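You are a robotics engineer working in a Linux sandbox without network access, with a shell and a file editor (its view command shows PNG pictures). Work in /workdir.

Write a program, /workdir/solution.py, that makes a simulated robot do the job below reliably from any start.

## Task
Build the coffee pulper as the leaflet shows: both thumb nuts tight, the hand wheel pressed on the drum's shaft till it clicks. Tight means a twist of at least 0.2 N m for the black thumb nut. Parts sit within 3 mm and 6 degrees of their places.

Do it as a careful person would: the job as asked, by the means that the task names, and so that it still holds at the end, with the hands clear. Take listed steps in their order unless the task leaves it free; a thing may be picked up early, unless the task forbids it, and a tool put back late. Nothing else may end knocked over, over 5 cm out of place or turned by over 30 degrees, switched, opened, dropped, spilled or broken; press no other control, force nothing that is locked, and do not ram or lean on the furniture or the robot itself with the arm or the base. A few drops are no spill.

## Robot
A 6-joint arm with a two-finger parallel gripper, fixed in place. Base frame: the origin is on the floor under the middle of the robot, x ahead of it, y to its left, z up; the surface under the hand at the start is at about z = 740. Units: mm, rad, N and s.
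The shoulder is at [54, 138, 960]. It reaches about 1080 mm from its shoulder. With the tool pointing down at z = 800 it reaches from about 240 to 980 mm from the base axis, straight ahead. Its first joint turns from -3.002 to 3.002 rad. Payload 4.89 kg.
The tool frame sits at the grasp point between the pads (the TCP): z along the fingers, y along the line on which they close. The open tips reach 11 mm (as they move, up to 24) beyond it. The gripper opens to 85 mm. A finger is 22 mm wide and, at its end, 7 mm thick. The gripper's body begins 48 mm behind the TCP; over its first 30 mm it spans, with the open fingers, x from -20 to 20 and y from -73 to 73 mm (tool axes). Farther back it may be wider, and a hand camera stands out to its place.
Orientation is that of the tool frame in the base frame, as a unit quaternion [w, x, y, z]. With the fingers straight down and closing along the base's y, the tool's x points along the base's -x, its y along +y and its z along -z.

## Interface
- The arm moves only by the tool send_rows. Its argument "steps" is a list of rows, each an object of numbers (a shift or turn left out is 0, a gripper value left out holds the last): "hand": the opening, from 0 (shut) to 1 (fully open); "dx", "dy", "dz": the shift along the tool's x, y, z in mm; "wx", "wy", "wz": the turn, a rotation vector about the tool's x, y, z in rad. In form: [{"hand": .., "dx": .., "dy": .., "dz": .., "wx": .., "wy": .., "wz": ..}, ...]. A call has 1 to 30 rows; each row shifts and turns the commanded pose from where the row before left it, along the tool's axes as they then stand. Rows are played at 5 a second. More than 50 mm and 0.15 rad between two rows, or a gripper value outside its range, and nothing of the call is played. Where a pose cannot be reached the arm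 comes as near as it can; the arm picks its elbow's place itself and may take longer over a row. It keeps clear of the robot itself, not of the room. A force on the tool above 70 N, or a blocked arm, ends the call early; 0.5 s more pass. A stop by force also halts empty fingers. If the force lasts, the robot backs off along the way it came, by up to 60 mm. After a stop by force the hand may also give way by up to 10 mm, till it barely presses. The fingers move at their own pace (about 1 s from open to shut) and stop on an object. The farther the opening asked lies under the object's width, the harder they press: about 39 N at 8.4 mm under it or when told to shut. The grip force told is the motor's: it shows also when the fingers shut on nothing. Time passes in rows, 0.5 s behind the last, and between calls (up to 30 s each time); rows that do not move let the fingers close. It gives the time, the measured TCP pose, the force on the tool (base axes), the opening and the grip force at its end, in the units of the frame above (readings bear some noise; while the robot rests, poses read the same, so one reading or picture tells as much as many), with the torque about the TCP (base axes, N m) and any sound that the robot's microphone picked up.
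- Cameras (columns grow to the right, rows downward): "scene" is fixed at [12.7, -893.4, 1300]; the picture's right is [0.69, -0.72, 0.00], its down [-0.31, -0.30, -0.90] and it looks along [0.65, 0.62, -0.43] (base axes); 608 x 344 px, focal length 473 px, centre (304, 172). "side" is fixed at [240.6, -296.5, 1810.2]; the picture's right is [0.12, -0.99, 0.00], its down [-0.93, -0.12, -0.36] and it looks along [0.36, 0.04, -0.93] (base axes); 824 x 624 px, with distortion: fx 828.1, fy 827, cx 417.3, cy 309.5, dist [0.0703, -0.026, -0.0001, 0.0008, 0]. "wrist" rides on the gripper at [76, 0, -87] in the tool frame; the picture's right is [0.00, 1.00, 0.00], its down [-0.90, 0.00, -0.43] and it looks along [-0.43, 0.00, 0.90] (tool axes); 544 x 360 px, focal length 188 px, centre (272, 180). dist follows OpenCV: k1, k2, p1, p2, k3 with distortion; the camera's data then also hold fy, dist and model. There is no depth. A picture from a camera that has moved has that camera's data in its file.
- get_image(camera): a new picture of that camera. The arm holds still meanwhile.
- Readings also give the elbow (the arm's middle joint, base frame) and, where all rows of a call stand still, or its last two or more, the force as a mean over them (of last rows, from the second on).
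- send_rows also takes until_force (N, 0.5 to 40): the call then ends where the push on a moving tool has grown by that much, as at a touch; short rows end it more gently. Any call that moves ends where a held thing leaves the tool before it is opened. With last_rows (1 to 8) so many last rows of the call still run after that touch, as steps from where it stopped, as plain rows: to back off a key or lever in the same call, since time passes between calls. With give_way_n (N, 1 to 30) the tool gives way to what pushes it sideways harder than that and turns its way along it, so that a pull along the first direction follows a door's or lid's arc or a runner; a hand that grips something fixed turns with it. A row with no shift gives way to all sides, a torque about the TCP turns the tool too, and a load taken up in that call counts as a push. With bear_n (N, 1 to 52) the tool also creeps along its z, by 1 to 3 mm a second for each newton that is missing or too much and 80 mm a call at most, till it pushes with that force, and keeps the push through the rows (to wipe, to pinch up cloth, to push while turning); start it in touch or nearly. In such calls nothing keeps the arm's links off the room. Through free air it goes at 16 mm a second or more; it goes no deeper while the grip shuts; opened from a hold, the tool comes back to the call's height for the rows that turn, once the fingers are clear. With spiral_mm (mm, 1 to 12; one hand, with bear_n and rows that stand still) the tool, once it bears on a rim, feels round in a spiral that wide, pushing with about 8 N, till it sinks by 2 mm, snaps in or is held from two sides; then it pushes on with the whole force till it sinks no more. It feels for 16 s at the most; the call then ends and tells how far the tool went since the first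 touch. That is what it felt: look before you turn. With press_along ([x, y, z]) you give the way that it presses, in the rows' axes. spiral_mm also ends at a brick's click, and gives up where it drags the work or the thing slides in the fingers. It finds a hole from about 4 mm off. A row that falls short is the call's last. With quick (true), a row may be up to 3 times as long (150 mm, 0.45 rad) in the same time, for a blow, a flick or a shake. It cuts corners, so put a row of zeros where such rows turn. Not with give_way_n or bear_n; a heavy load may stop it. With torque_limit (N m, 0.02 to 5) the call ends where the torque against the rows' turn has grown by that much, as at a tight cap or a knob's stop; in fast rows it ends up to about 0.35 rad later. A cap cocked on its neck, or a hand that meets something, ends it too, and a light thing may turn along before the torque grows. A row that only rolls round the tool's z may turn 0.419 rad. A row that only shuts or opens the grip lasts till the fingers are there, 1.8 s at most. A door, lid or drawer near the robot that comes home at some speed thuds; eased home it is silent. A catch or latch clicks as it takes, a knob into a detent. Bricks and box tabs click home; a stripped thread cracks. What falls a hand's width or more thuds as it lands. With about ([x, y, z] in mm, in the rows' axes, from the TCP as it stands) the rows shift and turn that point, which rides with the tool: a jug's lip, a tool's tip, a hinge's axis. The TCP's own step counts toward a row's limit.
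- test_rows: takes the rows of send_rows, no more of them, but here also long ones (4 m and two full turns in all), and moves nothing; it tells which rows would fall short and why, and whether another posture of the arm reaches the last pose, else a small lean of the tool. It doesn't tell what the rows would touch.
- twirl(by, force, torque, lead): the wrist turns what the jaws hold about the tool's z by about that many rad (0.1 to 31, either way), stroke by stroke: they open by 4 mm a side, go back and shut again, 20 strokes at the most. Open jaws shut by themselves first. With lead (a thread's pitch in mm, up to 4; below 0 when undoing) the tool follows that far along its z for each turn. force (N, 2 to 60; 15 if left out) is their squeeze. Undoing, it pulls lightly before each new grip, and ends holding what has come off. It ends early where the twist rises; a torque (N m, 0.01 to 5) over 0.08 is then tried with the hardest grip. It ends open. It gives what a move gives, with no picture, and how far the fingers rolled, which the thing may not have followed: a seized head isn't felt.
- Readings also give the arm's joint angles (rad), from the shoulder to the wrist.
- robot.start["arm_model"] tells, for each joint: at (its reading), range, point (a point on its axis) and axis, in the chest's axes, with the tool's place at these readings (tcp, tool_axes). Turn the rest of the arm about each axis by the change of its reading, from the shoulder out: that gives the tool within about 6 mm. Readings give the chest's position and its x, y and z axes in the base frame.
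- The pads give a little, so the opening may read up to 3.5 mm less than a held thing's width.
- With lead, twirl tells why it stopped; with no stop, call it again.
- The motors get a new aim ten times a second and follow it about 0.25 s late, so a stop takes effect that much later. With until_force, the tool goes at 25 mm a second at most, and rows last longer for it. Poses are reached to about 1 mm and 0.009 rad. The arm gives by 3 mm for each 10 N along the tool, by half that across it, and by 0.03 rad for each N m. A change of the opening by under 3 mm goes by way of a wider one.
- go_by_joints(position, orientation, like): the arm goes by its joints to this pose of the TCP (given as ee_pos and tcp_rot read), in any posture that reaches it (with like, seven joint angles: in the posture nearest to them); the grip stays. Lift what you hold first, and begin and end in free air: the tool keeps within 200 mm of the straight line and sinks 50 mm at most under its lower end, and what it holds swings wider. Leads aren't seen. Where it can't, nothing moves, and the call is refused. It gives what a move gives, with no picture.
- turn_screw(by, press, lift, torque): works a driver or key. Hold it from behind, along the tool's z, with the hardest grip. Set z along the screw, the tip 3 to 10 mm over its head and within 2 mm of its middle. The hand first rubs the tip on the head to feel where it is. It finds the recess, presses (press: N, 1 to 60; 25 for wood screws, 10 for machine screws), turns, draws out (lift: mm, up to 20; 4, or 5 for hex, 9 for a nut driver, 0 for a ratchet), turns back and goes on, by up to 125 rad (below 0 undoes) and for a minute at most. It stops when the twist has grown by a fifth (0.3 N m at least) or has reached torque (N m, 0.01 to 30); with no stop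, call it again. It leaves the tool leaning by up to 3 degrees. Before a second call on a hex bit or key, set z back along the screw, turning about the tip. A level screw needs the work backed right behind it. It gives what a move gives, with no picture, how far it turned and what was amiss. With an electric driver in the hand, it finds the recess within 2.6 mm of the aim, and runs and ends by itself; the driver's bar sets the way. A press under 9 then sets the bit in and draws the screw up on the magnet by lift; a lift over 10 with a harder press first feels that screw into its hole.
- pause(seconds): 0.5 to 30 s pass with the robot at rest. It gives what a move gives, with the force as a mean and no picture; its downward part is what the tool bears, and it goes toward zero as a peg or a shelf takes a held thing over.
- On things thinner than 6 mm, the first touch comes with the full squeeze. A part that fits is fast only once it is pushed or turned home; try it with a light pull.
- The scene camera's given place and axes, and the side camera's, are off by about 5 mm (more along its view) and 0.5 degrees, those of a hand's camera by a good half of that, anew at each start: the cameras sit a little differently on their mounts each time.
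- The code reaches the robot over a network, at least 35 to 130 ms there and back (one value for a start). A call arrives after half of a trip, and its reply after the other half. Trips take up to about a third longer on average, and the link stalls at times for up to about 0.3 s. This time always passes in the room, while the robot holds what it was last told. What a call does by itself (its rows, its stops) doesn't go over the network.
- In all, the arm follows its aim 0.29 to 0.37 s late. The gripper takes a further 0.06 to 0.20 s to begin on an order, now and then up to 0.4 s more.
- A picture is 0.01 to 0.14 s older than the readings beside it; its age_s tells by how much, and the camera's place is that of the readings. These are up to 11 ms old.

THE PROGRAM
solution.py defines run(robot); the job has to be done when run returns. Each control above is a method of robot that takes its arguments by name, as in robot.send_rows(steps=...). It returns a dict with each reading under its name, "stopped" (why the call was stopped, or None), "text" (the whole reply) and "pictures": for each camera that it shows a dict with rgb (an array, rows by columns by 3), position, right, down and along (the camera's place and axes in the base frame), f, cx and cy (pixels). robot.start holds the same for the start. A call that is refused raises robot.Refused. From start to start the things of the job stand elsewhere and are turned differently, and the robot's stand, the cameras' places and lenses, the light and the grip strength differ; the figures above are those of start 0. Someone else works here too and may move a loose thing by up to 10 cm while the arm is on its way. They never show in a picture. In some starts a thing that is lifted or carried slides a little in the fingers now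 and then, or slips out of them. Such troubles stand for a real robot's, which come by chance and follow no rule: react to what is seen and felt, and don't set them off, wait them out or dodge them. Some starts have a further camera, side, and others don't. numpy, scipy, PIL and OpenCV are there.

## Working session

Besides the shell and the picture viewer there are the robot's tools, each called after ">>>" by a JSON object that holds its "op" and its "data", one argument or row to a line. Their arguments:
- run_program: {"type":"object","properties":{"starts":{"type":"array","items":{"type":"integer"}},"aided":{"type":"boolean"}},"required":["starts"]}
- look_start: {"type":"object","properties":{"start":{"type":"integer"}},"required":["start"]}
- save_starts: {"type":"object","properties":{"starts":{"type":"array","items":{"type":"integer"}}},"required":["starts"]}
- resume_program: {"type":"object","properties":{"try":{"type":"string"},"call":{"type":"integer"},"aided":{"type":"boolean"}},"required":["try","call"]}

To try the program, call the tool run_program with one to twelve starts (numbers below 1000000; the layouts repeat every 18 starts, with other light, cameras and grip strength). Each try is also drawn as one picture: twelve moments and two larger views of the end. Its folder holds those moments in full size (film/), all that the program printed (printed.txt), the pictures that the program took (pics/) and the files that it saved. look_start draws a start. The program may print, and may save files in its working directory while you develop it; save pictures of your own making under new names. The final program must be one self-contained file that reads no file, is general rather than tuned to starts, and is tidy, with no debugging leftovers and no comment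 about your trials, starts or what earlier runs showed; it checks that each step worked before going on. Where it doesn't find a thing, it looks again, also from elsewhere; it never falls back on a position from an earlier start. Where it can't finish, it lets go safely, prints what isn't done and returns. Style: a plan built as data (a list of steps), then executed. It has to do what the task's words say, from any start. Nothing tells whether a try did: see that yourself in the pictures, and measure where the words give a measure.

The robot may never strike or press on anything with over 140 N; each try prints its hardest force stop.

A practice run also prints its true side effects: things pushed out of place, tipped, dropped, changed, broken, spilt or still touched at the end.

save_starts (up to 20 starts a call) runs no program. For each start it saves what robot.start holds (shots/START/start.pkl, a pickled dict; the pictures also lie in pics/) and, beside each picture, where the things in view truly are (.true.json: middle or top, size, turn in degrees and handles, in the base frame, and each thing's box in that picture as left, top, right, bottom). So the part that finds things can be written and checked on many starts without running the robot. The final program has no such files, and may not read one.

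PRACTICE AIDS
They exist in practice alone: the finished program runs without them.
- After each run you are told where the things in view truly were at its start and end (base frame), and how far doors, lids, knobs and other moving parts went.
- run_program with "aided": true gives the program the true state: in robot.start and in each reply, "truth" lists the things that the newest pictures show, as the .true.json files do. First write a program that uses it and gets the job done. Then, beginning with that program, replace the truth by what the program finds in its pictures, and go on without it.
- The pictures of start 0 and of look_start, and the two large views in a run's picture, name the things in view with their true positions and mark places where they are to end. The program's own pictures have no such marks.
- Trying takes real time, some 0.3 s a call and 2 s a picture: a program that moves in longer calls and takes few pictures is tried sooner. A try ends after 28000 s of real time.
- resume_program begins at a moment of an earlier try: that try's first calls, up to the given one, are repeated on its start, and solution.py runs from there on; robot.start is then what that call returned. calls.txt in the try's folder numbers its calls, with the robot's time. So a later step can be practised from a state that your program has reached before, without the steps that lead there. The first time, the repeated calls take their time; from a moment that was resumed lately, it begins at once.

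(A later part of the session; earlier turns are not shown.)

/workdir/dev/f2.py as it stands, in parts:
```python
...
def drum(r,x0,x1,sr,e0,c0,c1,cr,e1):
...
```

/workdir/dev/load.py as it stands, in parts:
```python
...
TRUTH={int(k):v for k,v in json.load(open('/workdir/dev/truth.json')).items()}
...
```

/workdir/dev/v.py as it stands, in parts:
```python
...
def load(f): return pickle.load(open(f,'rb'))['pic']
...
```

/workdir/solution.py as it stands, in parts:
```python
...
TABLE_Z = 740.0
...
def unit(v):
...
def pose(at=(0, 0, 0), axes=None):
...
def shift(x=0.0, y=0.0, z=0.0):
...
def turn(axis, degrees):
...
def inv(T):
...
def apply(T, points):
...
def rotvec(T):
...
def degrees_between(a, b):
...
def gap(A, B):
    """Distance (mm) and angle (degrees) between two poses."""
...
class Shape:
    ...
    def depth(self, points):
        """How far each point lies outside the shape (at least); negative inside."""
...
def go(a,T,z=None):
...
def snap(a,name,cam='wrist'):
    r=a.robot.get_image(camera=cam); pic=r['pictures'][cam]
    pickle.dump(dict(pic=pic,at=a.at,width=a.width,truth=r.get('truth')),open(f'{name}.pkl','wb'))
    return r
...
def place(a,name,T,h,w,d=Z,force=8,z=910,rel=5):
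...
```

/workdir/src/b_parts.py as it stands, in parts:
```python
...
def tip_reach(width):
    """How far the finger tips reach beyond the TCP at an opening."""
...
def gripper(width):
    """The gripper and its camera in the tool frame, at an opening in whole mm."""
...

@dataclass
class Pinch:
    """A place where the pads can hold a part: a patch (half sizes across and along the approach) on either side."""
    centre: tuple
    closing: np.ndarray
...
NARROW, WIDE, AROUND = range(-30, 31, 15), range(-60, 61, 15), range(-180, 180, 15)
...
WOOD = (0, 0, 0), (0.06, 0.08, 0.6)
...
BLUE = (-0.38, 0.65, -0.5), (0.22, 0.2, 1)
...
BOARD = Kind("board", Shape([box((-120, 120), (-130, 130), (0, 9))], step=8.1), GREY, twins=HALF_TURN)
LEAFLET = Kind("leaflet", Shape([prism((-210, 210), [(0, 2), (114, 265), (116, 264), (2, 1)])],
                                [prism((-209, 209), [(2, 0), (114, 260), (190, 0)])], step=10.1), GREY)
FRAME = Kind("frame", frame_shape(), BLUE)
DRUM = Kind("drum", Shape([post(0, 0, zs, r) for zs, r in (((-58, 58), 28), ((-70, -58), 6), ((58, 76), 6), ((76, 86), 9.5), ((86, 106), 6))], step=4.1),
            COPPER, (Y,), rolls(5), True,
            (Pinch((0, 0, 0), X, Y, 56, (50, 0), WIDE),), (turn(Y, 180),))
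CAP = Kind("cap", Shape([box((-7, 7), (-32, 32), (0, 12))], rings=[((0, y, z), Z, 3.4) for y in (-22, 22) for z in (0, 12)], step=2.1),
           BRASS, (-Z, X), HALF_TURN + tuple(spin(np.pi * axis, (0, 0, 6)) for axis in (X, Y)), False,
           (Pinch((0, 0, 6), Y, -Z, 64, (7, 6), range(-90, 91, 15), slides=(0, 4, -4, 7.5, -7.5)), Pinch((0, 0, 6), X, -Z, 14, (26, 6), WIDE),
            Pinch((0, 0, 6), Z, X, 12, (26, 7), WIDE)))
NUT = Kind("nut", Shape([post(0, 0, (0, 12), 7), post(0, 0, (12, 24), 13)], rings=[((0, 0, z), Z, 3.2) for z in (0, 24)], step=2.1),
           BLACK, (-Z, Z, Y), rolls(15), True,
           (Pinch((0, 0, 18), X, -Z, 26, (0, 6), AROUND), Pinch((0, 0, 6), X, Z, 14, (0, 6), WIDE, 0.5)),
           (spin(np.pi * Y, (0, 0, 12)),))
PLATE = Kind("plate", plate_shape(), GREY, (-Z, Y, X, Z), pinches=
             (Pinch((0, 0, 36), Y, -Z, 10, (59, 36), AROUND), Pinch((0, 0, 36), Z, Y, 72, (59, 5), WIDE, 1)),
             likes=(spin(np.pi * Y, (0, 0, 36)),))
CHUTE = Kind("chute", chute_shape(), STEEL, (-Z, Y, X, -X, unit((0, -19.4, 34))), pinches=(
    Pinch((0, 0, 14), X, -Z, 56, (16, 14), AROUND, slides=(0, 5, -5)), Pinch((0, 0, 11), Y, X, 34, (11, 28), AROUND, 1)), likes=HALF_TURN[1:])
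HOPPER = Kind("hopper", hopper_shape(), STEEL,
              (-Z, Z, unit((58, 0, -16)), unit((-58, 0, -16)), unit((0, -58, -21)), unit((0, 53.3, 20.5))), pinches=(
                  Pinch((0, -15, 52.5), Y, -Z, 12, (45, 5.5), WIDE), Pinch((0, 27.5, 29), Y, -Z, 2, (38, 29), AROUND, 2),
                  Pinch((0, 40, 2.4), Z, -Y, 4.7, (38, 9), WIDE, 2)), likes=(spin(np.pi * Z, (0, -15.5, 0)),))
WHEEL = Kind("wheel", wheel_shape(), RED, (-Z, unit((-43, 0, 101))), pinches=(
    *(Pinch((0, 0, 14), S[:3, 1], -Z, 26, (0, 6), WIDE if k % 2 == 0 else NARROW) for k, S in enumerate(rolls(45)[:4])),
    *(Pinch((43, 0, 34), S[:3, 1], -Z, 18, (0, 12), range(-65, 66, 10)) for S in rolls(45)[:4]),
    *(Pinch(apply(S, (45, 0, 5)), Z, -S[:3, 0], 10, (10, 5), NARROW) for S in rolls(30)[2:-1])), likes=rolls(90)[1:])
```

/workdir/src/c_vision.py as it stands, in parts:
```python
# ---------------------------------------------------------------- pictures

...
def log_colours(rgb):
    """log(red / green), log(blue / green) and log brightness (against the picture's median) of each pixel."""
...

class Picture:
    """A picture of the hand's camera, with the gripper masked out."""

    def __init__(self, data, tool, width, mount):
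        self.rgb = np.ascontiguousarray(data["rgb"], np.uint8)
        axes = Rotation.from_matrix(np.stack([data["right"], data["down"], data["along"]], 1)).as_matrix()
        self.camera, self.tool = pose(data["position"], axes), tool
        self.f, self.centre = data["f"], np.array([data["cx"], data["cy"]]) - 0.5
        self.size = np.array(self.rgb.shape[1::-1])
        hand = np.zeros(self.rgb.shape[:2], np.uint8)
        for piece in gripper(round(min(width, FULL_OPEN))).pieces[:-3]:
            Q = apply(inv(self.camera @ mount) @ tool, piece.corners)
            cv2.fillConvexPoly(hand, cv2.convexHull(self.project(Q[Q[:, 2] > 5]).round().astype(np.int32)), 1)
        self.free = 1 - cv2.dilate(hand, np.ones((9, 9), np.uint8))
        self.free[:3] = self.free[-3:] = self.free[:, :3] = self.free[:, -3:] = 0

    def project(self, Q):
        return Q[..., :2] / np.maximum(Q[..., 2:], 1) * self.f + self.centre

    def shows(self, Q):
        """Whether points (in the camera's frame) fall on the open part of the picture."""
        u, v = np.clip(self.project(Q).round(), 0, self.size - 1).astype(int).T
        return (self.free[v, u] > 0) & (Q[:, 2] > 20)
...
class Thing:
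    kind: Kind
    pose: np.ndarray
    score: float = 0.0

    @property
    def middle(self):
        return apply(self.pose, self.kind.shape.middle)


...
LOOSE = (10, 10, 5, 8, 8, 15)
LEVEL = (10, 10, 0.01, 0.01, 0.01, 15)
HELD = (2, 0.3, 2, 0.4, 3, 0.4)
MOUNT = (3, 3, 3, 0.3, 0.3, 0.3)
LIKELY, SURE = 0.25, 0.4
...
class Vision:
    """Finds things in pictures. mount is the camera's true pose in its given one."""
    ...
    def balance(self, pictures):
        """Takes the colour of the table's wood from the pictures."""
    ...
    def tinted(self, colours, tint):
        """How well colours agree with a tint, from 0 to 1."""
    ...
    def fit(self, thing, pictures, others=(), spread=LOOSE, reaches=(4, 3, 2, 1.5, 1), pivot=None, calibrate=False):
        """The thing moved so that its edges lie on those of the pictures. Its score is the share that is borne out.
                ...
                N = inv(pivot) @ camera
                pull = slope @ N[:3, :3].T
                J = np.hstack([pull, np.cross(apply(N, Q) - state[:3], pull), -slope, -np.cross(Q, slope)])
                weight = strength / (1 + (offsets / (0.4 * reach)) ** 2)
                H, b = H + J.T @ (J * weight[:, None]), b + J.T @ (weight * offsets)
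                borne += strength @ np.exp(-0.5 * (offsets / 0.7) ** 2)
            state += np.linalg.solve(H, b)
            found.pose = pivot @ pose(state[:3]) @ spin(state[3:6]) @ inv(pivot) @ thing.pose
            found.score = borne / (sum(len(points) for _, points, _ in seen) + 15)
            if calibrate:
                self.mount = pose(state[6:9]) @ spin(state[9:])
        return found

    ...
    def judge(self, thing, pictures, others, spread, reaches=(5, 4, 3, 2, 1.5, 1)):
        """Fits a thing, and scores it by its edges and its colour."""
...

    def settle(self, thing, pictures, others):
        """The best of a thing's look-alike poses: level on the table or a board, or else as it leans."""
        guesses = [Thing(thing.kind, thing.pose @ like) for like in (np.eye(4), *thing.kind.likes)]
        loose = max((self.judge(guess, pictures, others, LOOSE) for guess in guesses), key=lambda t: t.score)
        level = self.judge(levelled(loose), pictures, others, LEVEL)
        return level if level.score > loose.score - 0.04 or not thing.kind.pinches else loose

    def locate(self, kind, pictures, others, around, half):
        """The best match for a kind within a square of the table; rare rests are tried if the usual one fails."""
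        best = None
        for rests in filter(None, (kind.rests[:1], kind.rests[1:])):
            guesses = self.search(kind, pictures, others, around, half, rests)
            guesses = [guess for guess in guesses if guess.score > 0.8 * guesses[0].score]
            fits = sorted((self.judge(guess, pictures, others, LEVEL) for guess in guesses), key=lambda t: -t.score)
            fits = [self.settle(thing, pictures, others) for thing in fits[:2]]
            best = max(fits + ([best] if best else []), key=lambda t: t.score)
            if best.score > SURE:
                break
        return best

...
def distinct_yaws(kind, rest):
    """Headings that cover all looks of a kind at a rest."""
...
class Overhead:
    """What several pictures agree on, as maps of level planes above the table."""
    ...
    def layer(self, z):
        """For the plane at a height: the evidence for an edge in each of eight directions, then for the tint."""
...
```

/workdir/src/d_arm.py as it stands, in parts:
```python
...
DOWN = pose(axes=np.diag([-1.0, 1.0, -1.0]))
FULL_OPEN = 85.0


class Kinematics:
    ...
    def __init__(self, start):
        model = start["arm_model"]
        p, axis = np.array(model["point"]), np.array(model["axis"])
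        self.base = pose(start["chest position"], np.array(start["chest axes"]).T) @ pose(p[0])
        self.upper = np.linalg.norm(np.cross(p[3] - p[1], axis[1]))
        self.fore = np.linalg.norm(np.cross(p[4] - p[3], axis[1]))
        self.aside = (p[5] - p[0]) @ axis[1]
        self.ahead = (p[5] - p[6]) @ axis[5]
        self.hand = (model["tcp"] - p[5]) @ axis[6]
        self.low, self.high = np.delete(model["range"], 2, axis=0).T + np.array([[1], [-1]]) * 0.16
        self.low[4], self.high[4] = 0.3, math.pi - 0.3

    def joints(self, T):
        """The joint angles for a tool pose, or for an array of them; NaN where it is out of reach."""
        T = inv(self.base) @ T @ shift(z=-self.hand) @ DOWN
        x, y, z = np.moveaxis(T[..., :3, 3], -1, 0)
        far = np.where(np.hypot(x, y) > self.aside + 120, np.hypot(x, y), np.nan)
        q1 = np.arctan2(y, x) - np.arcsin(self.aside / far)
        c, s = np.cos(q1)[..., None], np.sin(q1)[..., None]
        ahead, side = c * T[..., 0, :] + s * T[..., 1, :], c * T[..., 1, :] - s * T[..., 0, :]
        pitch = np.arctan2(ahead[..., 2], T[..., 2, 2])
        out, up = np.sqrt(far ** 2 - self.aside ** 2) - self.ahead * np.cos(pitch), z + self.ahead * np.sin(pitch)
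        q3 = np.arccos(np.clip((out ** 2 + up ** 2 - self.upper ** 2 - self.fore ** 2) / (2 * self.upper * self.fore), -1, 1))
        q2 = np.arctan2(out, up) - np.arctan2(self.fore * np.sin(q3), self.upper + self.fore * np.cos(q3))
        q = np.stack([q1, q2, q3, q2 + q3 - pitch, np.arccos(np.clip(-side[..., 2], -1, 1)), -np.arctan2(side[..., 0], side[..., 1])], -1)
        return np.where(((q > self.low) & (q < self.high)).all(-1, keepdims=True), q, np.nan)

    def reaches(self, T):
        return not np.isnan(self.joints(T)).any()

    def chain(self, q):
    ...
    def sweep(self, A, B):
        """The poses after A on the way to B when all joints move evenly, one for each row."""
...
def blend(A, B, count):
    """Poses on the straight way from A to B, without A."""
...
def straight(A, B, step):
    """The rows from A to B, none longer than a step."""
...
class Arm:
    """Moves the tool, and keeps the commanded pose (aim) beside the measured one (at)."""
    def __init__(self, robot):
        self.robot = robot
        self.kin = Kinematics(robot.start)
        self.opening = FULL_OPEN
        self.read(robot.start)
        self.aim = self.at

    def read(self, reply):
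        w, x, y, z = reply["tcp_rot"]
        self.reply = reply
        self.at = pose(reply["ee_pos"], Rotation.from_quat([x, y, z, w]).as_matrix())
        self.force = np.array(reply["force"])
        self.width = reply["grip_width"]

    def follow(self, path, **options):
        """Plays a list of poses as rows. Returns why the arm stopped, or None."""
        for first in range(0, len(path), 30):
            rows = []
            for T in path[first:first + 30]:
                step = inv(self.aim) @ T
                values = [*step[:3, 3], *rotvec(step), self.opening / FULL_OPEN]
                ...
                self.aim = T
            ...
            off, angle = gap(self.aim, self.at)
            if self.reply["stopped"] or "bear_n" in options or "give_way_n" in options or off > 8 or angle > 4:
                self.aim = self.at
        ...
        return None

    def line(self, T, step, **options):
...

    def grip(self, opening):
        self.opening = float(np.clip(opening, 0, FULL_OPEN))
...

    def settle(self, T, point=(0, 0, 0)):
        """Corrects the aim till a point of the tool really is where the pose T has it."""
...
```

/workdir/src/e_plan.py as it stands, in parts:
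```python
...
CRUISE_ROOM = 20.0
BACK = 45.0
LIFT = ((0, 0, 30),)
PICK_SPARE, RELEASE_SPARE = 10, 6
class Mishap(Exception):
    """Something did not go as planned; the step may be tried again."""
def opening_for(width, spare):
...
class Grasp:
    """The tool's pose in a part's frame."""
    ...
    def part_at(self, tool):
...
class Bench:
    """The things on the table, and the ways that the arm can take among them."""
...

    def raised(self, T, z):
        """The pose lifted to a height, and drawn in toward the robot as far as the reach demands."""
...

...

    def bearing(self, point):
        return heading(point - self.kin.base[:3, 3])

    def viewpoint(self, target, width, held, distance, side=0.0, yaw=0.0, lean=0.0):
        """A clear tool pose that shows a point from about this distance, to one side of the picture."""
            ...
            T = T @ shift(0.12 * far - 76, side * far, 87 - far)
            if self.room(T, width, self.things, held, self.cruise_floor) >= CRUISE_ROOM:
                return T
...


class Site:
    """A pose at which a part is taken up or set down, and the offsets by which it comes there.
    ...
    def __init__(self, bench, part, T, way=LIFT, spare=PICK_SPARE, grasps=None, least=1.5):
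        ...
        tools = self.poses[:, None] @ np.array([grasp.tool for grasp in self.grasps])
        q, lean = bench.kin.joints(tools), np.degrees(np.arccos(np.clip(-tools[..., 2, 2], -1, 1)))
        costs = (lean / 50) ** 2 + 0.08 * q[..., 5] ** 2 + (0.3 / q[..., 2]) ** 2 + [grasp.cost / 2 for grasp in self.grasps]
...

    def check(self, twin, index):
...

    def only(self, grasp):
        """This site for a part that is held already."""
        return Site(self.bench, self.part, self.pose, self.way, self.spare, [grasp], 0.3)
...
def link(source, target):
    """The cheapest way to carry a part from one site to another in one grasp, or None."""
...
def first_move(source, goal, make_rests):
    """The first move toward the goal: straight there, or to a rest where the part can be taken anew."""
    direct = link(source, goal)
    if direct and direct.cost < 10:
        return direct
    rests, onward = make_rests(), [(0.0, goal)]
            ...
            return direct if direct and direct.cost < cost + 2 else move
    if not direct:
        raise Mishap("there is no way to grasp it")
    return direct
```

```bash
cd /workdir && python3 - <<'E'
s=open('src/d_arm.py').read()
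s=s.replace('''        self.low, self.high = np.delete(model["range"], 2, axis=0).T + np.array([[1], [-1]]) * 0.16
        self.low[4], self.high[4] = 0.3, math.pi - 0.3
''','''        self.low, self.high = np.delete(model["range"], 2, axis=0).T
        self.low[4], self.high[4] = 0.15, math.pi - 0.15
''')
s=s.replace("def joints(self, T):","def joints(self, T, margin=0.0):").replace("((q > self.low) & (q < self.high))","((q > self.low + margin) & (q < self.high - margin))")
s=s.replace('''        return not np.isnan(self.joints(T)).any()
''','''        return not np.isnan(self.joints(T, JOINT_MARGIN)).any()
''')
s=s.replace("FULL_OPEN = 85.0\n","FULL_OPEN = 85.0\nJOINT_MARGIN = 0.17\n")
s=s.replace('''        self.opening = FULL_OPEN
        self.read''','''        self.opening = FULL_OPEN
        self.heard = ""
        self.read''').replace('''        self.reply = reply
''','''        self.reply = reply
        self.heard += str(reply.get("heard") or "")
''')
s=s.replace('''    def grip(self, opening):''','''    def twirl(self, **options):
        self.read(self.robot.twirl(**options))
        self.aim, self.opening = self.at, self.width
        return self.reply["stopped"]

    def grip(self, opening):''')
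s=s.replace('''            if self.reply["stopped"] or "bear_n" in options or "give_way_n" in options or off > 8 or angle > 4:''','''            if self.reply["stopped"] or "bear_n" in options or off > 8 or angle > 4:''')
open('src/d_arm.py','w').write(s)

s=open('src/e_plan.py').read()
i=s.index('    def raised(self'); j=s.index('    def bearing(self')
s=s[:i]+'''    def climb(self, T, z):
        """T and the rows that lift it to a height, drawn in toward the robot where the arm would have to stretch."""
        inward, rows = unit((self.kin.base - T)[:3, 3] * (1, 1, 0)), [T]
        while rows[-1][2, 3] < z - 0.1:
            ways = (pose(step * inward + min(z - rows[-1][2, 3], 25) * Z) @ rows[-1] for step in range(0, 36, 5))
            rows.append(next((U for U in ways if self.kin.joints(U)[2] > 0.2), None))
            if rows[-1] is None:
                return rows[:-1]
        return rows

    def route(self, A, B, width, held):
        """The rows of the lowest clear way from A to B: up, across and down."""
        def clear(rows, least, floor):
            halves = (T for a, b in zip(rows, rows[1:]) for T in blend(a, b, 2))
            return all(self.room(T, width, self.things, held, floor, least + 1) > least for T in halves)

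        ends = [min(self.room(T, width, self.things, held) - 1.5, 10) for T in (A, B)]
        for rise in (0, 25, 50, 80, 120, 170, 230, 300) if np.isfinite(ends).all() else ():
            up, down = (self.climb(T, min(A[2, 3], B[2, 3]) + rise) for T in (A, B))
            over = [up[-1]] + self.kin.sweep(up[-1], down[-1])
            if clear(over, CRUISE_ROOM - 1, self.cruise_floor) and clear(up, ends[0], TABLE_Z) and clear(down, ends[1], TABLE_Z):
                return up[1:] + over + down[::-1]
        raise Mishap("there is no clear way for the arm")

'''+s[j:]
s=s.replace("            if self.room(T, width, self.things, held, self.cruise_floor) >= CRUISE_ROOM:","            if self.kin.reaches(T) and self.room(T, width, self.things, held, self.cruise_floor) >= CRUISE_ROOM:")
s=s.replace("bench.kin.joints(tools), np","bench.kin.joints(tools, JOINT_MARGIN), np")
i=s.index('\n    def only(self'); j=s.index('\n\n@dataclass\nclass Move')
s=s[:i]+s[j:]
s=s.replace('''    if not direct:
        raise Mishap("there is no way to grasp it")
    return direct''','''    return direct''').replace("where the part can be taken anew.","where the part can be taken anew; or None.")
open('src/e_plan.py','w').write(s)

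s=open('src/b_parts.py').read()
s=s.replace("Pinch((0, 0, 6), X, -Z, 14, (26, 6), WIDE),","Pinch((0, 0, 6), X, -Z, 14, (26, 6), WIDE, slides=(0, 11, -11, 22, -22)),")
open('src/b_parts.py','w').write(s)

s=open('src/c_vision.py').read()
i=s.index('class Picture:'); j=s.index('        self.free = 1 -')
s=s[:i]+'''class Picture:
    """A picture of the hand's camera, with the gripper masked out, and with it a held thing if one is given."""

    def __init__(self, data, tool, width, mount, held=None):
        self.rgb = np.ascontiguousarray(data["rgb"], np.uint8)
        axes = Rotation.from_matrix(np.stack([data["right"], data["down"], data["along"]], 1)).as_matrix()
        self.camera = pose(data["position"], axes)
        self.f, self.centre = data["f"], np.array([data["cx"], data["cy"]]) - 0.5
        self.size = np.array(self.rgb.shape[1::-1])
        hand = np.zeros(self.rgb.shape[:2], np.uint8)
        bodies = [(piece, tool) for piece in gripper(round(min(width, FULL_OPEN))).pieces[:-3]]
        for piece, T in bodies + ([(piece, held.pose) for piece in held.kind.shape.pieces] if held else []):
            Q = apply(inv(self.camera @ mount) @ T, piece.corners)
            cv2.fillConvexPoly(hand, cv2.convexHull(self.project(Q).round().astype(np.int32)), 1)
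'''+s[j:]
s=s.replace('''    pose: np.ndarray
    score: float = 0.0
''','''    pose: np.ndarray
    score: float = 0.0
    points: int = 0
''').replace('''            found.score = borne / (sum(len(points) for _, points, _ in seen) + 15)
''','''            found.points = sum(len(points) for _, points, _ in seen)
            found.score = borne / (found.points + 15)
''')
s=s.replace("HELD = (2, 0.3, 2, 0.4, 3, 0.4)","NUDGED = (1, 1, 0.01, 0.01, 0.01, 1)\nHELD = (2, 0.2, 2, 0.3, 4, 0.3)\nFIXED = (0.01,) * 6")
s=s.replace("    def settle(self, thing, pictures, others):","    def resolve(self, thing, pictures, others):").replace("self.settle(thing, pictures","self.resolve(thing, pictures")
open('src/c_vision.py','w').write(s)
E
cat > src/f_job.py <<'E'


# ---------------------------------------------------------------- the plan

@dataclass(eq=False)
class Step:
    """One part of the leaflet. Poses and offsets count in the frame's axes: x along the drum, y to the back, z up.

    way: the offsets from which the part comes to its seat.
    short: how far above its seat it is let go, the best first.
    perches: places on the pulper where it may lie while the hand takes it anew.
    """
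    name: str
    kind: Kind
    seat: np.ndarray
    way: tuple
    short: tuple = (0,)
    screw: bool = False
    click: bool = False
    perches: tuple = ()


PLAN = [
    Step("the drum", DRUM, shift(0, 0, 74) @ turn(Y, 90), ((0, 0, 17),), short=(0, 6, 12, 18, 24, 32)),
    Step("the right bearing cap", CAP, shift(67, 0, 80), ((0, 0, 28),)),
    Step("the left bearing cap", CAP, shift(-67, 0, 80), ((0, 0, 28),)),
    Step("the right thumb nut", NUT, shift(67, 22, 92), ((0, 0, 10),), short=(6,), screw=True),
    Step("the left thumb nut", NUT, shift(-67, 22, 92), ((0, 0, 10),), short=(6,), screw=True),
    Step("the breast plate", PLATE, shift(0, -39.5, 32), ((0, 0, 53),)),
    Step("the bean chute", CHUTE, shift(0, -66.3, 9), ((0, -5, 28), (0, -4, 12), (0, 0, 9))),
    Step("the hopper", HOPPER, shift(0, 0, 104), ((0, 0, 18),)),
    Step("the hand wheel", WHEEL, shift(86, 0, 74) @ turn(Y, 90), ((26, 0, 0),), click=True,
         perches=(shift(30, -15, 162), shift(-30, -15, 162), shift(0, -40, 162), shift(0, 8, 162))),
]

NUT_TORQUE = 0.3
NUT_PITCH = 1.0
SCREW_GRASP = Grasp(NUT, shift(z=15.5 + tip_reach(26)) @ DOWN, 26)
MOVES_PER_STEP = 10
SURVEY_Z = 1045.0
# Reach and bearing (against the frame's) of the survey's pictures; a further survey takes the other set.
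SURVEYS = ([(590, a) for a in (-27, -9, 9, 27)] + [(800, a) for a in (27, 9, -9, -27)],
           [(720, a) for a in (-38, -19, 0, 19, 38)] + [(480, a) for a in (36, 12, -12, -36)])
# Distance, side, yaw and lean of the views from which the camera's mount is measured on the frame.
CALIBRATION = ((230, 0.3, -75, 0), (260, -0.3, -40, 30), (200, 0, 0, 0), (260, 0.3, 40, 30), (230, -0.3, 75, 0), (300, 0, 0, -15))


def misfit(kind, T, seat):
    """By how many mm and degrees a pose is off a seat, as far as it matters for the kind."""
    if kind.round or kind is WHEEL:
        return np.linalg.norm((T - seat)[:3, 3]), degrees_between(T[:3, 2], seat[:3, 2])
    return min((gap(T @ twin @ pose(kind.shape.middle), seat @ pose(kind.shape.middle)) for twin in kind.twins), key=sum)


# ---------------------------------------------------------------- the job

class Job:
    def __init__(self, robot):
        self.robot, self.arm, self.vision = robot, Arm(robot), Vision()
        self.bench = Bench(self.arm.kin)
        self.frame = Thing(FRAME, np.eye(4))
        self.seated = {}
        self.part = self.grasp = None
        self.bare = np.zeros((0, 3))
        self.surveys = itertools.cycle(SURVEYS)

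    # ------------------------------------------------------------ moving and looking

    def travel(self, T):
        width = self.grasp.width if self.grasp else self.arm.opening
        stop = self.arm.follow(self.bench.route(self.arm.aim, T, width, self.grasp) + [T, T])
        self.check_grip()
        if stop or gap(self.arm.at, T)[0] > 8:
            raise Mishap(stop or "the arm fell short")

    def check_grip(self):
        if self.grasp and self.arm.width < 0.6 * self.grasp.width:
            self.let_go(self.grasp.part_at(self.arm.at).pose)
            raise Mishap("it has slipped out of the fingers")

    def let_go(self, T):
        self.arm.grip(opening_for(self.grasp.width, RELEASE_SPARE))
        self.part.pose, self.grasp = T, None
        self.bench.things.insert(0, self.part)

    def look(self):
        """A picture from where the hand is. What the hand holds is checked in it, then masked out."""
        data = self.robot.get_image(camera="wrist")["pictures"]["wrist"]
        view = data, self.arm.at, self.arm.width, self.vision.mount
        if not self.grasp:
            return Picture(*view)
        self.check_hold(Picture(*view))
        return Picture(*view, self.grasp.part_at(self.arm.at))

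    def look_at(self, target, *view):
        self.travel(self.bench.viewpoint(target, self.arm.width, self.grasp, *view))
        return self.look()

    def look_twice(self, target, distance):
        side = 0.35 if apply(inv(self.arm.at), target)[1] < 0 else -0.35
        return [self.look_at(target, distance, s) for s in (side, -side)]

    def check_hold(self, picture):
        """Measures how the part lies in the fingers, in case it has slid."""
        part, pads = self.grasp.part_at(self.arm.at), self.arm.at @ shift(z=tip_reach(self.grasp.width) - 6)
        slides = (np.eye(4), shift(z=5), shift(x=5), shift(x=-5), turn(Y, 10), turn(Y, -10))
        fits = [self.vision.fit(Thing(part.kind, pads @ slide @ inv(pads) @ part.pose), [picture], (), HELD, pivot=pads) for slide in slides]
        best = max(fits, key=lambda thing: thing.score)
        if best.score > self.vision.fit(part, [picture], (), FIXED, (1,)).score + 0.08:
            self.grasp = Grasp(part.kind, inv(best.pose) @ self.arm.at, self.grasp.width)

    def move_frame(self, T):
        """Gives the frame, and what sits on it, a new pose. Returns the change."""
        change = T @ inv(self.frame.pose)
        for thing in (self.frame, *self.seated.values()):
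            thing.pose = change @ thing.pose
        return change

    def check_frame(self, pictures):
        seen = self.vision.fit(self.frame, pictures, self.bench.others(self.frame), NUDGED)
        if seen.points > 80 and seen.score < 0.18 or gap(seen.pose, self.frame.pose)[0] > 5:
            raise Mishap("the frame has moved")
        return self.move_frame(seen.pose)

    # ------------------------------------------------------------ finding things

    def bearings(self):
        """Where the frame may be: toward the largest patch of its blue in each first picture, then all round the front."""
        for data in self.robot.start["pictures"].values():
            blue = (self.vision.tinted(log_colours(np.asarray(data["rgb"])), BLUE) > 0.35).astype(np.uint8)
            _, _, stats, centres = cv2.connectedComponentsWithStats(cv2.erode(blue, np.ones((3, 3))))
            for u, v in centres[1:][np.argsort(-stats[1:, cv2.CC_STAT_AREA])[:1]]:
                ray = (np.multiply(u - data["cx"], data["right"]) + np.multiply(v - data["cy"], data["down"])) / data["f"] + data["along"]
                point = data["position"] + ray * (TABLE_Z + 50 - data["position"][2]) / min(ray[2], -0.01)
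                if 300 < np.linalg.norm((point - self.arm.kin.base[:3, 3])[:2]) < 1000:
                    yield self.bench.bearing(point)
        yield from (self.bench.bearing(self.arm.at[:3, 3]), 0, 50, -50)

    def scan(self, bearing):
        """Pictures of the table round a bearing, and the frame as it shows in them."""
        pictures = []
        for reach, angle in next(self.surveys):
            self.travel(pose((*self.arm.kin.base[:2, 3], SURVEY_Z)) @ turn(Z, bearing + angle) @ shift(reach) @ DOWN)
            pictures.append(self.look())
        self.vision.balance(pictures)
        middle = apply(self.arm.kin.base @ turn(Z, bearing), (660, 0, 0))
        return pictures, self.vision.locate(FRAME, pictures, [], middle, 360)

    def begin(self):
        """Finds the frame, measures the camera's mount on it, and finds everything else."""
        for bearing in self.bearings():
            pictures, self.frame = self.scan(bearing)
            if self.frame.score > 0.8 * LIKELY:
                break
        else:
            raise Mishap("the frame is nowhere to be seen")
        self.bench.things = [self.frame, self.vision.locate(LEAFLET, pictures, [self.frame], self.frame.middle, 520)]
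        self.bench.cruise_floor = TABLE_Z + 80
        close = [self.look_at(self.frame.middle, *view) for view in CALIBRATION]
        for reaches in ((6, 5, 4, 3, 3, 2), (3, 2, 1.5, 1.5, 1, 1, 1)):
            self.frame.pose = self.vision.fit(self.frame, pictures + close, [], LEVEL, reaches, calibrate=True).pose
        self.take_stock(pictures)
        self.bench.cruise_floor = TABLE_Z + 50

    def survey(self):
        pictures, frame = self.scan(self.bench.bearing(self.frame.middle))
        known = self.vision.judge(self.frame, pictures, list(self.seated.values()), LEVEL)
        if max(known.score, frame.score) < 0.6 * LIKELY:
            raise Mishap("the frame is nowhere to be seen")
        self.move_frame(max(known, frame, key=lambda thing: thing.score).pose)
        self.take_stock(pictures)

    def take_stock(self, pictures):
        """Finds all that is not on the frame yet, the large things first, and the places where the table is bare."""
        before, things = self.bench.things, [self.frame, *self.seated.values()]
        loose = sorted((step.kind for step in PLAN if step not in self.seated), key=lambda kind: -kind.shape.radius)
        for kind in (LEAFLET, *loose, BOARD, BOARD):
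            earlier = [thing for thing in before if thing.kind is kind and all(np.linalg.norm(thing.middle - t.middle) > 12 for t in things)]
            thing = self.sight(kind, pictures, things, earlier, self.frame.middle, 520)
            if thing.score > LIKELY or kind is LEAFLET:
                things.append(thing)
        self.bench.things = things
        view = Overhead(self.vision, pictures, WOOD, self.frame.middle[:2] - 450, 10, 90)
        bare = cv2.erode((view.layer(TABLE_Z)[8] > 0.12).astype(np.uint8), cv2.getStructuringElement(cv2.MORPH_ELLIPSE, (15, 15)), borderValue=0)
        self.bare = np.array([(*(view.corner + 20 * cell[::-1]), TABLE_Z) for cell in np.argwhere(bare[::2, ::2])]).reshape(-1, 3)

    def sight(self, kind, pictures, others, earlier, around, half):
        """The best match for a kind: where it was seen earlier, or anywhere within a square."""
        guesses = [self.vision.resolve(thing, pictures, others) for thing in earlier]
        found = max(guesses + [self.vision.locate(kind, pictures, others, around, half)], key=lambda thing: thing.score)
        if kind is PLATE:
            # Its faces look alike, so it keeps the heading that it has beside the drum.
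            ways = [thing.pose[:3, 0] for thing in earlier] + [thing.pose[:3, 2] for thing in others if thing.kind is DRUM]
            if ways and found.pose[:3, 0] @ ways[0] < 0:
                found.pose = found.pose @ turn(Z, 180)
        return found

    def inspect(self, part):
        """Looks at a loose part from close by, and follows it if it has been moved."""
        for _ in range(3):
            target = part.middle
            pictures = self.look_twice(target, 150 + part.kind.shape.radius)
            seen = self.sight(part.kind, pictures, self.bench.others(part), [part], target, 130)
            if seen.score < LIKELY:
                break
            part.pose, part.score = seen.pose, seen.score
            if np.linalg.norm(part.middle - target) < 30:
                return
        self.bench.things.remove(part)
        raise Mishap("it is not where it was")

    def loose(self):
        return [thing for thing in self.bench.things if thing.kind.pinches and thing not in self.seated.values()]

    # ------------------------------------------------------------ choosing a move

    def rest_poses(self, part):
        """Poses for a part on the two roomiest handy spots of the bare table."""
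        room = np.full(len(self.bare), 170.0)
        for thing in self.bench.others(part):
            room = np.minimum(room, thing.kind.shape.depth(apply(inv(thing.pose), self.bare + 5 * Z)) + 70 * (thing.kind is BOARD))
        merit = room - 0.4 * np.abs(np.linalg.norm((self.bare - self.arm.kin.base[:3, 3])[:, :2], axis=1) - 520)
        merit[room < part.kind.shape.radius + 25] = -np.inf
        spots = []
        while len(spots) < 2 and np.isfinite(merit).any():
            spots.append(self.bare[merit.argmax()])
            merit[np.linalg.norm(self.bare - spots[-1], axis=1) < 150] = -np.inf
        return [pose(spot) @ turn(Z, yaw) @ rest for rest in part.kind.rests for spot in spots for yaw in distinct_yaws(part.kind, rest)[::5]]

    def choose(self, part, step):
        """The part's next move, and whether that brings it to its seat; None if there is no way."""
        F, source = self.frame.pose, Site(self.bench, part, part.pose)
        perches = [F @ perch @ turn(Z, yaw) for perch in step.perches for yaw in range(0, 360, 30)]
        rests = lru_cache(lambda: [Site(self.bench, part, T) for T in self.rest_poses(part) + perches])
        for short in step.short:
            goal = Site(self.bench, part, F @ shift(z=short) @ step.seat, step.way @ F[:3, :3].T, RELEASE_SPARE)
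            move = link(goal, goal) and first_move(source, goal, rests)
            if move:
                return move, move.target is goal
        return None

    def make_room(self, part, step):
        """Moves away a loose neighbour that keeps the fingers from the part."""
        for other in sorted(self.loose(), key=lambda thing: np.linalg.norm(thing.middle - part.middle))[1:3]:
            self.bench.things.remove(other)
            helps = self.choose(part, step)
            self.bench.things.append(other)
            if helps:
                self.inspect(other)
                source = Site(self.bench, other, other.pose)
                moves = [link(source, Site(self.bench, other, T)) for T in self.rest_poses(other) if T[2, 2] > 0.99 or other.kind is DRUM]
                if any(moves):
                    move = min(filter(None, moves), key=lambda move: move.cost)
                    self.pick(other, move)
                    return self.put(move.end, move.target.way)
        raise Mishap("there is no way to grasp it")

    # ------------------------------------------------------------ picking and placing

    def pick(self, part, move):
        arm, grasp = self.arm, move.grasp
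        part.pose, arm.opening = move.start, opening_for(grasp.width, PICK_SPARE)
        self.travel(part.pose @ grasp.tool @ shift(z=-BACK))
        seen = self.vision.judge(part, [self.look()], self.bench.others(part), NUDGED)
        if seen.points > 30 and seen.score < 0.45 * part.score or np.linalg.norm(seen.middle - part.middle) > 3:
            raise Mishap("it has been moved")
        T = seen.pose @ grasp.tool
        blocked = arm.line(T @ shift(z=-12), 4, until_force=8)
        if not blocked:
            arm.settle(T @ shift(z=-12))
            blocked = arm.line(arm.aim @ shift(z=12), 2.5, until_force=6) and gap(arm.at, T)[0] > 2
        if not blocked:
            arm.grip(0)
        if blocked or abs(arm.width - grasp.width) > 2.5:
            arm.grip(opening_for(grasp.width, PICK_SPARE))
            raise Mishap("the fingers did not get hold of it")
        miss = apply(inv(T), arm.at[:3, 3])
        self.part, self.grasp = part, Grasp(part.kind, grasp.tool @ shift(miss[0], 0, miss[2]), grasp.width)
        self.bench.things.remove(part)
        stop = arm.line(pose(LIFT[0]) @ arm.aim, 4, until_force=18)
        self.check_grip()
        if stop:
            self.let_go(seen.pose)
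            raise Mishap("it does not come free")

    def hover(self, T, way):
        """Checks that the hand can bring the part to a pose as it is held now; returns the tool's pose at the way's start."""
        site = Site(self.bench, self.part, T, way, RELEASE_SPARE, [self.grasp], 0.0)
        site.check(0, 0)
        if np.isinf(site.costs[0, 0]):
            raise Mishap("it does not lie well in the fingers")
        return pose(way[0]) @ T @ self.grasp.tool

    def put(self, T, way, step=None):
        """Brings the held part to a pose by a way of offsets, and lets go. With a step, the pose is on the frame."""
        pictures = []
        if step:
            pictures.append(self.look_at(self.frame.middle, 280, 0.5))
            T = self.check_frame(pictures) @ T
        self.travel(self.hover(T, way))
        for attempt in range(4):
            picture = self.look()
            if step:
                T = self.check_frame(pictures + [picture]) @ T
            start = self.hover(T, way)
            self.arm.follow(straight(self.arm.aim, start, 4) + [start])
            self.arm.settle(start, apply(inv(self.grasp.tool), (0, 0, 0)))
            back = [pose(offset - way[0]) @ self.arm.aim for offset in way]
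            if self.push_home(T, way, step, attempt):
                self.let_go(T)
                self.arm.line(self.arm.aim @ shift(z=-BACK), 5, until_force=12)
                return
            for U in back[::-1]:
                self.arm.line(U, 3, until_force=15)
            self.check_grip()
        raise Mishap("it does not go in")

    def push_home(self, T, way, step, attempt):
        """Feels the part down its way. Returns whether it has arrived."""
        arm, out = self.arm, unit(way[-1])
        arm.heard = ""

        def left():
            return (self.grasp.part_at(arm.at).pose - T)[:3, 3] @ out

        stops = [pose(offset - way[0]) @ arm.aim for offset in (*way, -2 * out)]
        arm.follow([U for a, b in zip(stops, stops[1:]) for U in straight(a, b, 2)], until_force=7)
        self.check_grip()
        if left() > 1.5 and attempt:
            arm.follow([arm.aim] * 2, bear_n=8, spiral_mm=2 + attempt, press_along=list(-out @ arm.aim[:3, :3]))
            self.check_grip()
        if step and step.click and out[2] < 0.5:
            if left() < 4 and not arm.heard:
                arm.line(pose(-(left() + 4) * out) @ arm.aim, 1, until_force=12)
            return "snap" in arm.heard or "click" in arm.heard
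        self.look()
        off, angle = misfit(self.part.kind, self.grasp.part_at(arm.at).pose, T)
        return off < 2.3 and angle < 4

    def lay_aside(self):
        """Sets what the hand holds down on the bare table."""
        for lift in (0, 5, 12):
            sites = [Site(self.bench, self.part, shift(z=lift) @ T, grasps=[self.grasp]) for T in self.rest_poses(self.part)]
            moves = [move for site in sites for move in [link(site, site)] if move]
            if moves:
                move = min(moves, key=lambda move: move.cost - 2 * move.end[2, 2])
                return self.put(move.end, move.target.way)
        raise Mishap("there is no place to set it down")

    def screw_down(self, nut, step):
        """Turns a nut that sits on its stud till it is tight."""
        arm, T = self.arm, self.frame.pose @ shift(z=step.short[0]) @ step.seat
        site = Site(self.bench, nut, T, grasps=[SCREW_GRASP])
        move = link(site, site)
        if not move:
            raise Mishap("the hand cannot get over the nut")
        tool, arm.opening = move.end @ SCREW_GRASP.tool, opening_for(SCREW_GRASP.width, PICK_SPARE)
        self.travel(tool @ shift(z=-BACK))
        arm.line(tool, 4, until_force=8)
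        arm.settle(tool)
        tight = any("torque" in (arm.twirl(by=31, force=15, torque=NUT_TORQUE, lead=NUT_PITCH) or "") for _ in range(5))
        arm.line(arm.aim @ shift(z=-BACK), 5, until_force=12)
        if not tight:
            raise Mishap("the nut does not get tight")
        nut.pose = self.frame.pose @ step.seat

    # ------------------------------------------------------------ the steps

    def sits(self, part, step):
        """Looks whether a part sits in its place."""
        pictures = self.look_twice(apply(self.frame.pose @ step.seat, part.kind.shape.middle), 200)
        self.check_frame(pictures)
        others, seat = self.bench.others(part), self.frame.pose @ step.seat
        seen = self.vision.judge(part, pictures, others, LOOSE)
        off, angle = misfit(part.kind, seen.pose, seat)
        if seen.score > 0.7 * LIKELY and off < 2.5 and angle < 5:
            part.pose = seat
            return True
        part.pose = seen.pose
        return False

    def advance(self, step):
        """Makes one move for a step."""
        part = next((thing for thing in self.loose() if thing.kind is step.kind), None)
        if part is None:
            raise Mishap("it is not in sight")
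        self.inspect(part)
        choice = self.choose(part, step)
        if not choice:
            return self.make_room(part, step)
        move, last = choice
        self.pick(part, move)
        self.put(move.end, move.target.way, step if last or move.end[2, 3] > self.frame.middle[2] + 50 else None)
        if last:
            part.pose = self.frame.pose @ step.seat if len(step.short) > 1 else part.pose
            if step.screw:
                self.screw_down(part, step)
            if not self.sits(part, step):
                raise Mishap("it does not sit right")
            self.seated[step] = part

    def recover(self):
        """Draws the hand back and empties it."""
        away = pose(LIFT[0]) @ self.arm.aim if self.grasp else self.arm.aim @ shift(z=-BACK)
        if self.bench.room(self.arm.aim, self.arm.width, self.bench.things, self.grasp) < 5 and self.arm.kin.reaches(away):
            self.arm.line(away, 4, until_force=15)
            self.check_grip()
        if self.grasp:
            self.lay_aside()

    def do(self, step):
        """Works at a step till it is done, looking over the whole table after each mishap. Returns whether it is done."""
        upset = False
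        for _ in range(MOVES_PER_STEP):
            try:
                if upset:
                    self.recover()
                    self.survey()
                upset = False
                self.advance(step)
            except (Mishap, self.robot.Refused) as mishap:
                print(f"{step.name}: {mishap}")
                upset = True
            if step in self.seated:
                return True
        return False

    def finish(self):
        """Leaves the hand empty and clear of everything."""
        self.recover()
        self.travel(self.bench.climb(self.arm.aim, SURVEY_Z)[-1])


def run(robot):
    job = Job(robot)
    try:
        job.begin()
        for step in PLAN:
            if not job.do(step):
                break
            print(f"{step.name}: in place")
        job.finish()
    except (Mishap, robot.Refused) as mishap:
        print(mishap)
    left = [step.name for step in PLAN if step not in job.seated]
    print("Not done: " + ", ".join(left) if left else "The pulper is built.")
E
cat > dev/tail.py <<'E'


# ---- dev only
import pickle as _pk, time as _tm, functools as _ft, traceback as _tb
_N=[0]; _T0=_tm.time()
def _r(x,n=1): return np.round(np.asarray(x,float),n).tolist()
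def _wrap(cls,name,before=None,after=None):
    f=getattr(cls,name)
    @_ft.wraps(f)
    def g(self,*a,**k):
        s=before(self,*a,**k) if before else None
        r=f(self,*a,**k)
        if after: after(self,s,r,*a,**k)
        return r
    setattr(cls,name,g)
def _d(A,B): M=inv(B)@A; return f'{_r(M[:3,3])}{_r(np.degrees(rotvec(M)))}'
def _t(j): return f"[{j.arm.reply['t']:.0f}|{_tm.time()-_T0:.0f}|c{_C[0]}]"
_C=[0]; _LAST={}
class _Rob:
    def __init__(s,r): s._r=r; s.start=r.start; s.Refused=r.Refused
    def __getattr__(s,n):
        def f(**k):
            r=getattr(s._r,n)(**k); _C[0]+=1; _LAST[n]=r
            if n!='get_image' and (r.get('heard') or n=='twirl' or 'spiral_mm' in k or (r['stopped'] and 'as was asked' not in r['stopped'])): print('   !',n,_C[0],r['t'],(r['stopped'] or '')[:150],r.get('heard'),r.get('fingers rolled'),r['force'],r['grip_width'], r['text'][-200:].replace('\n','|') if 'spiral_mm' in k else '')
            return r
        return f
def _after_look(j,s,r):
    im=_LAST['get_image']; _N[0]+=1
    _pk.dump(dict(pic=im['pictures']['wrist'],truth=im.get('truth'),at=j.arm.at,width=j.arm.width,mount=j.vision.mount,wood=j.vision.wood,call=_C[0],things=[(t.kind.name,t.pose) for t in j.bench.things],grasp=s and (s.kind.name,s.tool,s.width)),open(f'p{_N[0]:03d}.pkl','wb'))
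_wrap(Job,'look',lambda j:j.grasp,_after_look)
def _stock(j,s,r,p): print(_t(j),'stock',' '.join(f'{t.kind.name[:2]}{_r(t.middle,0)}{t.score:.2f}'.replace('.0,',',').replace('.0]',']').replace(' ','') for t in j.bench.things),'bare',len(j.bare),'mount',_d(j.vision.mount,np.eye(4)))
_wrap(Job,'take_stock',None,_stock)
_wrap(Job,'inspect',lambda j,p:p.pose,lambda j,s,r,p:print(_t(j),f'p{_N[0]} inspect',p.kind.name,_r(p.middle),f'{p.score:.2f} moved {np.linalg.norm(p.middle-apply(s,p.kind.shape.middle)):.1f} tilt {min(degrees_between(p.pose[2,:3],q[2,:3]) for q in p.kind.rests):.0f}'))
_wrap(Job,'choose',None,lambda j,s,r,p,st:print(_t(j),' choose',r and f'cost {r[0].cost:.1f} w{r[0].grasp.width} g{r[0].grasp.cost:.1f} lean {degrees_between((r[0].start@r[0].grasp.tool)[:3,2],-Z):.0f}>{degrees_between((r[0].end@r[0].grasp.tool)[:3,2],-Z):.0f} z{r[0].end[2,3]:.0f} last={r[1]}'))
_wrap(Job,'pick',None,lambda j,s,r,p,m:print(_t(j),f' p{_N[0]} picked w',j.arm.width,_d(j.grasp.tool,m.grasp.tool)))
_FITS=[]
_wrap(Vision,'fit',None,lambda v,s,r,*a,**k:(_FITS.append(r),_FITS.__delitem__(slice(0,-10))))
def _hold(j,s,r,p):
    b=max(_FITS[-7:-1],key=lambda t:t.score); print(f'    p{_N[0]+1} hold {_FITS[-1].score:.2f}>{b.score:.2f} n{b.points}',_d(inv(j.arm.at)@b.pose@s.tool,np.eye(4)),'TAKEN' if s is not j.grasp else '')
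_wrap(Job,'check_hold',lambda j,p:j.grasp,_hold)
_wrap(Job,'check_frame',lambda j,p:j.frame.pose,lambda j,s,r,p:print(f'    p{_N[0]} frame {_FITS[-1].score:.2f} n{_FITS[-1].points}',_r((inv(s)@j.frame.pose)[:2,3]),_r(np.degrees(rotvec(inv(s)@j.frame.pose))[2])))
def _off(j,T): return _r(((j.grasp.part_at(j.arm.at).pose-T)[:3,3])@j.frame.pose[:3,:3])
_wrap(Job,'push_home',lambda j,T,*a:_off(j,T),lambda j,s,r,T,way,st,at:print(_t(j),' push',at,s,'->',_off(j,T),'F',_r(j.arm.force@j.frame.pose[:3,:3],0),r))
_wrap(Job,'sits',None,lambda j,s,r,p,st:print(_t(j),f' p{_N[0]} sits',r,f'{_FITS[-1].score:.2f} n{_FITS[-1].points}',_r(misfit(p.kind,_FITS[-1].pose,j.frame.pose@st.seat)),_r(((_FITS[-1].pose-j.frame.pose@st.seat)[:3,3])@j.frame.pose[:3,:3])))
_run=run
def run(robot):
    try: _run(_Rob(robot))
    except Exception: print(_tb.format_exc()[-1500:])
E
cat > build.sh <<'E'
#!/bin/bash
# build.sh [dev [extra.py]]
cd /workdir; cat src/*.py > solution.py
if [ "$1" = dev ]; then cat dev/tail.py >> solution.py; [ -n "$2" ] && cat "$2" >> solution.py; fi
python3 -m pyflakes solution.py 2>/dev/null; python3 -c "import ast;ast.parse(open('solution.py').read())"; wc -l solution.py
E
chmod +x build.sh; ./build.sh dev
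cat > /tmp/a.py <<'E'
exec(open('/workdir/dev/load.py').read())
class R: pass
for L in range(18):
  for f in (f'/workdir/shots/{L}/start.pkl',glob.glob(f'/workdir/runs/01[12]_start{L+18}/start.pkl')[0]):
    r=R(); r.start=pickle.load(open(f,'rb')); j=Job(r); print(L,round(j.bench.bearing(np.array(TRUTH[L][0]['centre']))),[round(b) for b in j.bearings()][:-3],end=' | ')
  print()
E
python3 /tmp/a.py
```

```text
1490 solution.py
0 -21 [-25, -20, -22, 18] | 0 -21 [-26, -23, -22, -50] | 
1 -37 [-40, -36, -37, -8] | 1 -37 [-38, -37, -37, -52] | 
2 -41 [-46, -43, -40, -67] | 2 -41 [-45, -40, -40, -20] | 
3 67 [64, 68, 68, 58] | 3 67 [69, 49, 67, 14] | 
4 67 [67, 60, 67, 22] | 4 67 [66, 69, 67, 74] | 
5 67 [65, 69, 67, 89] | 5 67 [65, 68, 66, 65] | 
6 -3 [-6, -1, -3, 12] | 6 -3 [-7, -3, -3, 5] | 
7 41 [45, 42, 42, -1] | 7 41 [46, 42, 41, 31] | 
8 51 [48, 53, 50, 74] | 8 51 [47, 50, 51, 9] | 
9 -24 [-25, -24, -25, -22] | 9 -24 [-25, -25, -23, -66] | 
10 0 [1, -1, 6, -8] | 10 0 [1, -1, 0, 11] | 
11 -31 [-28, -32, -31, -47] | 11 -31 [-28, -32, -31, -40] | 
12 57 [59, 58, 57, 53] | 12 57 [52, 59, 57, 76] | 
13 22 [26, 25, 23, 52] | 13 22 [25, 21, 23, -39] | 
14 -15 [-10, -19, -15, -47] | 14 -15 [-24, -15, -17, 8] | 
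15 7 [9, 8, 8, -21] | 15 7 [7, 8, 7, -44] | 
16 55 [56, 57, 56, 40] | 16 55 [59, 57, 55, 65] | 
17 -7 [-12, -7, -7, -20] | 17 -7 [-9, -7, -7, 15] | 
```

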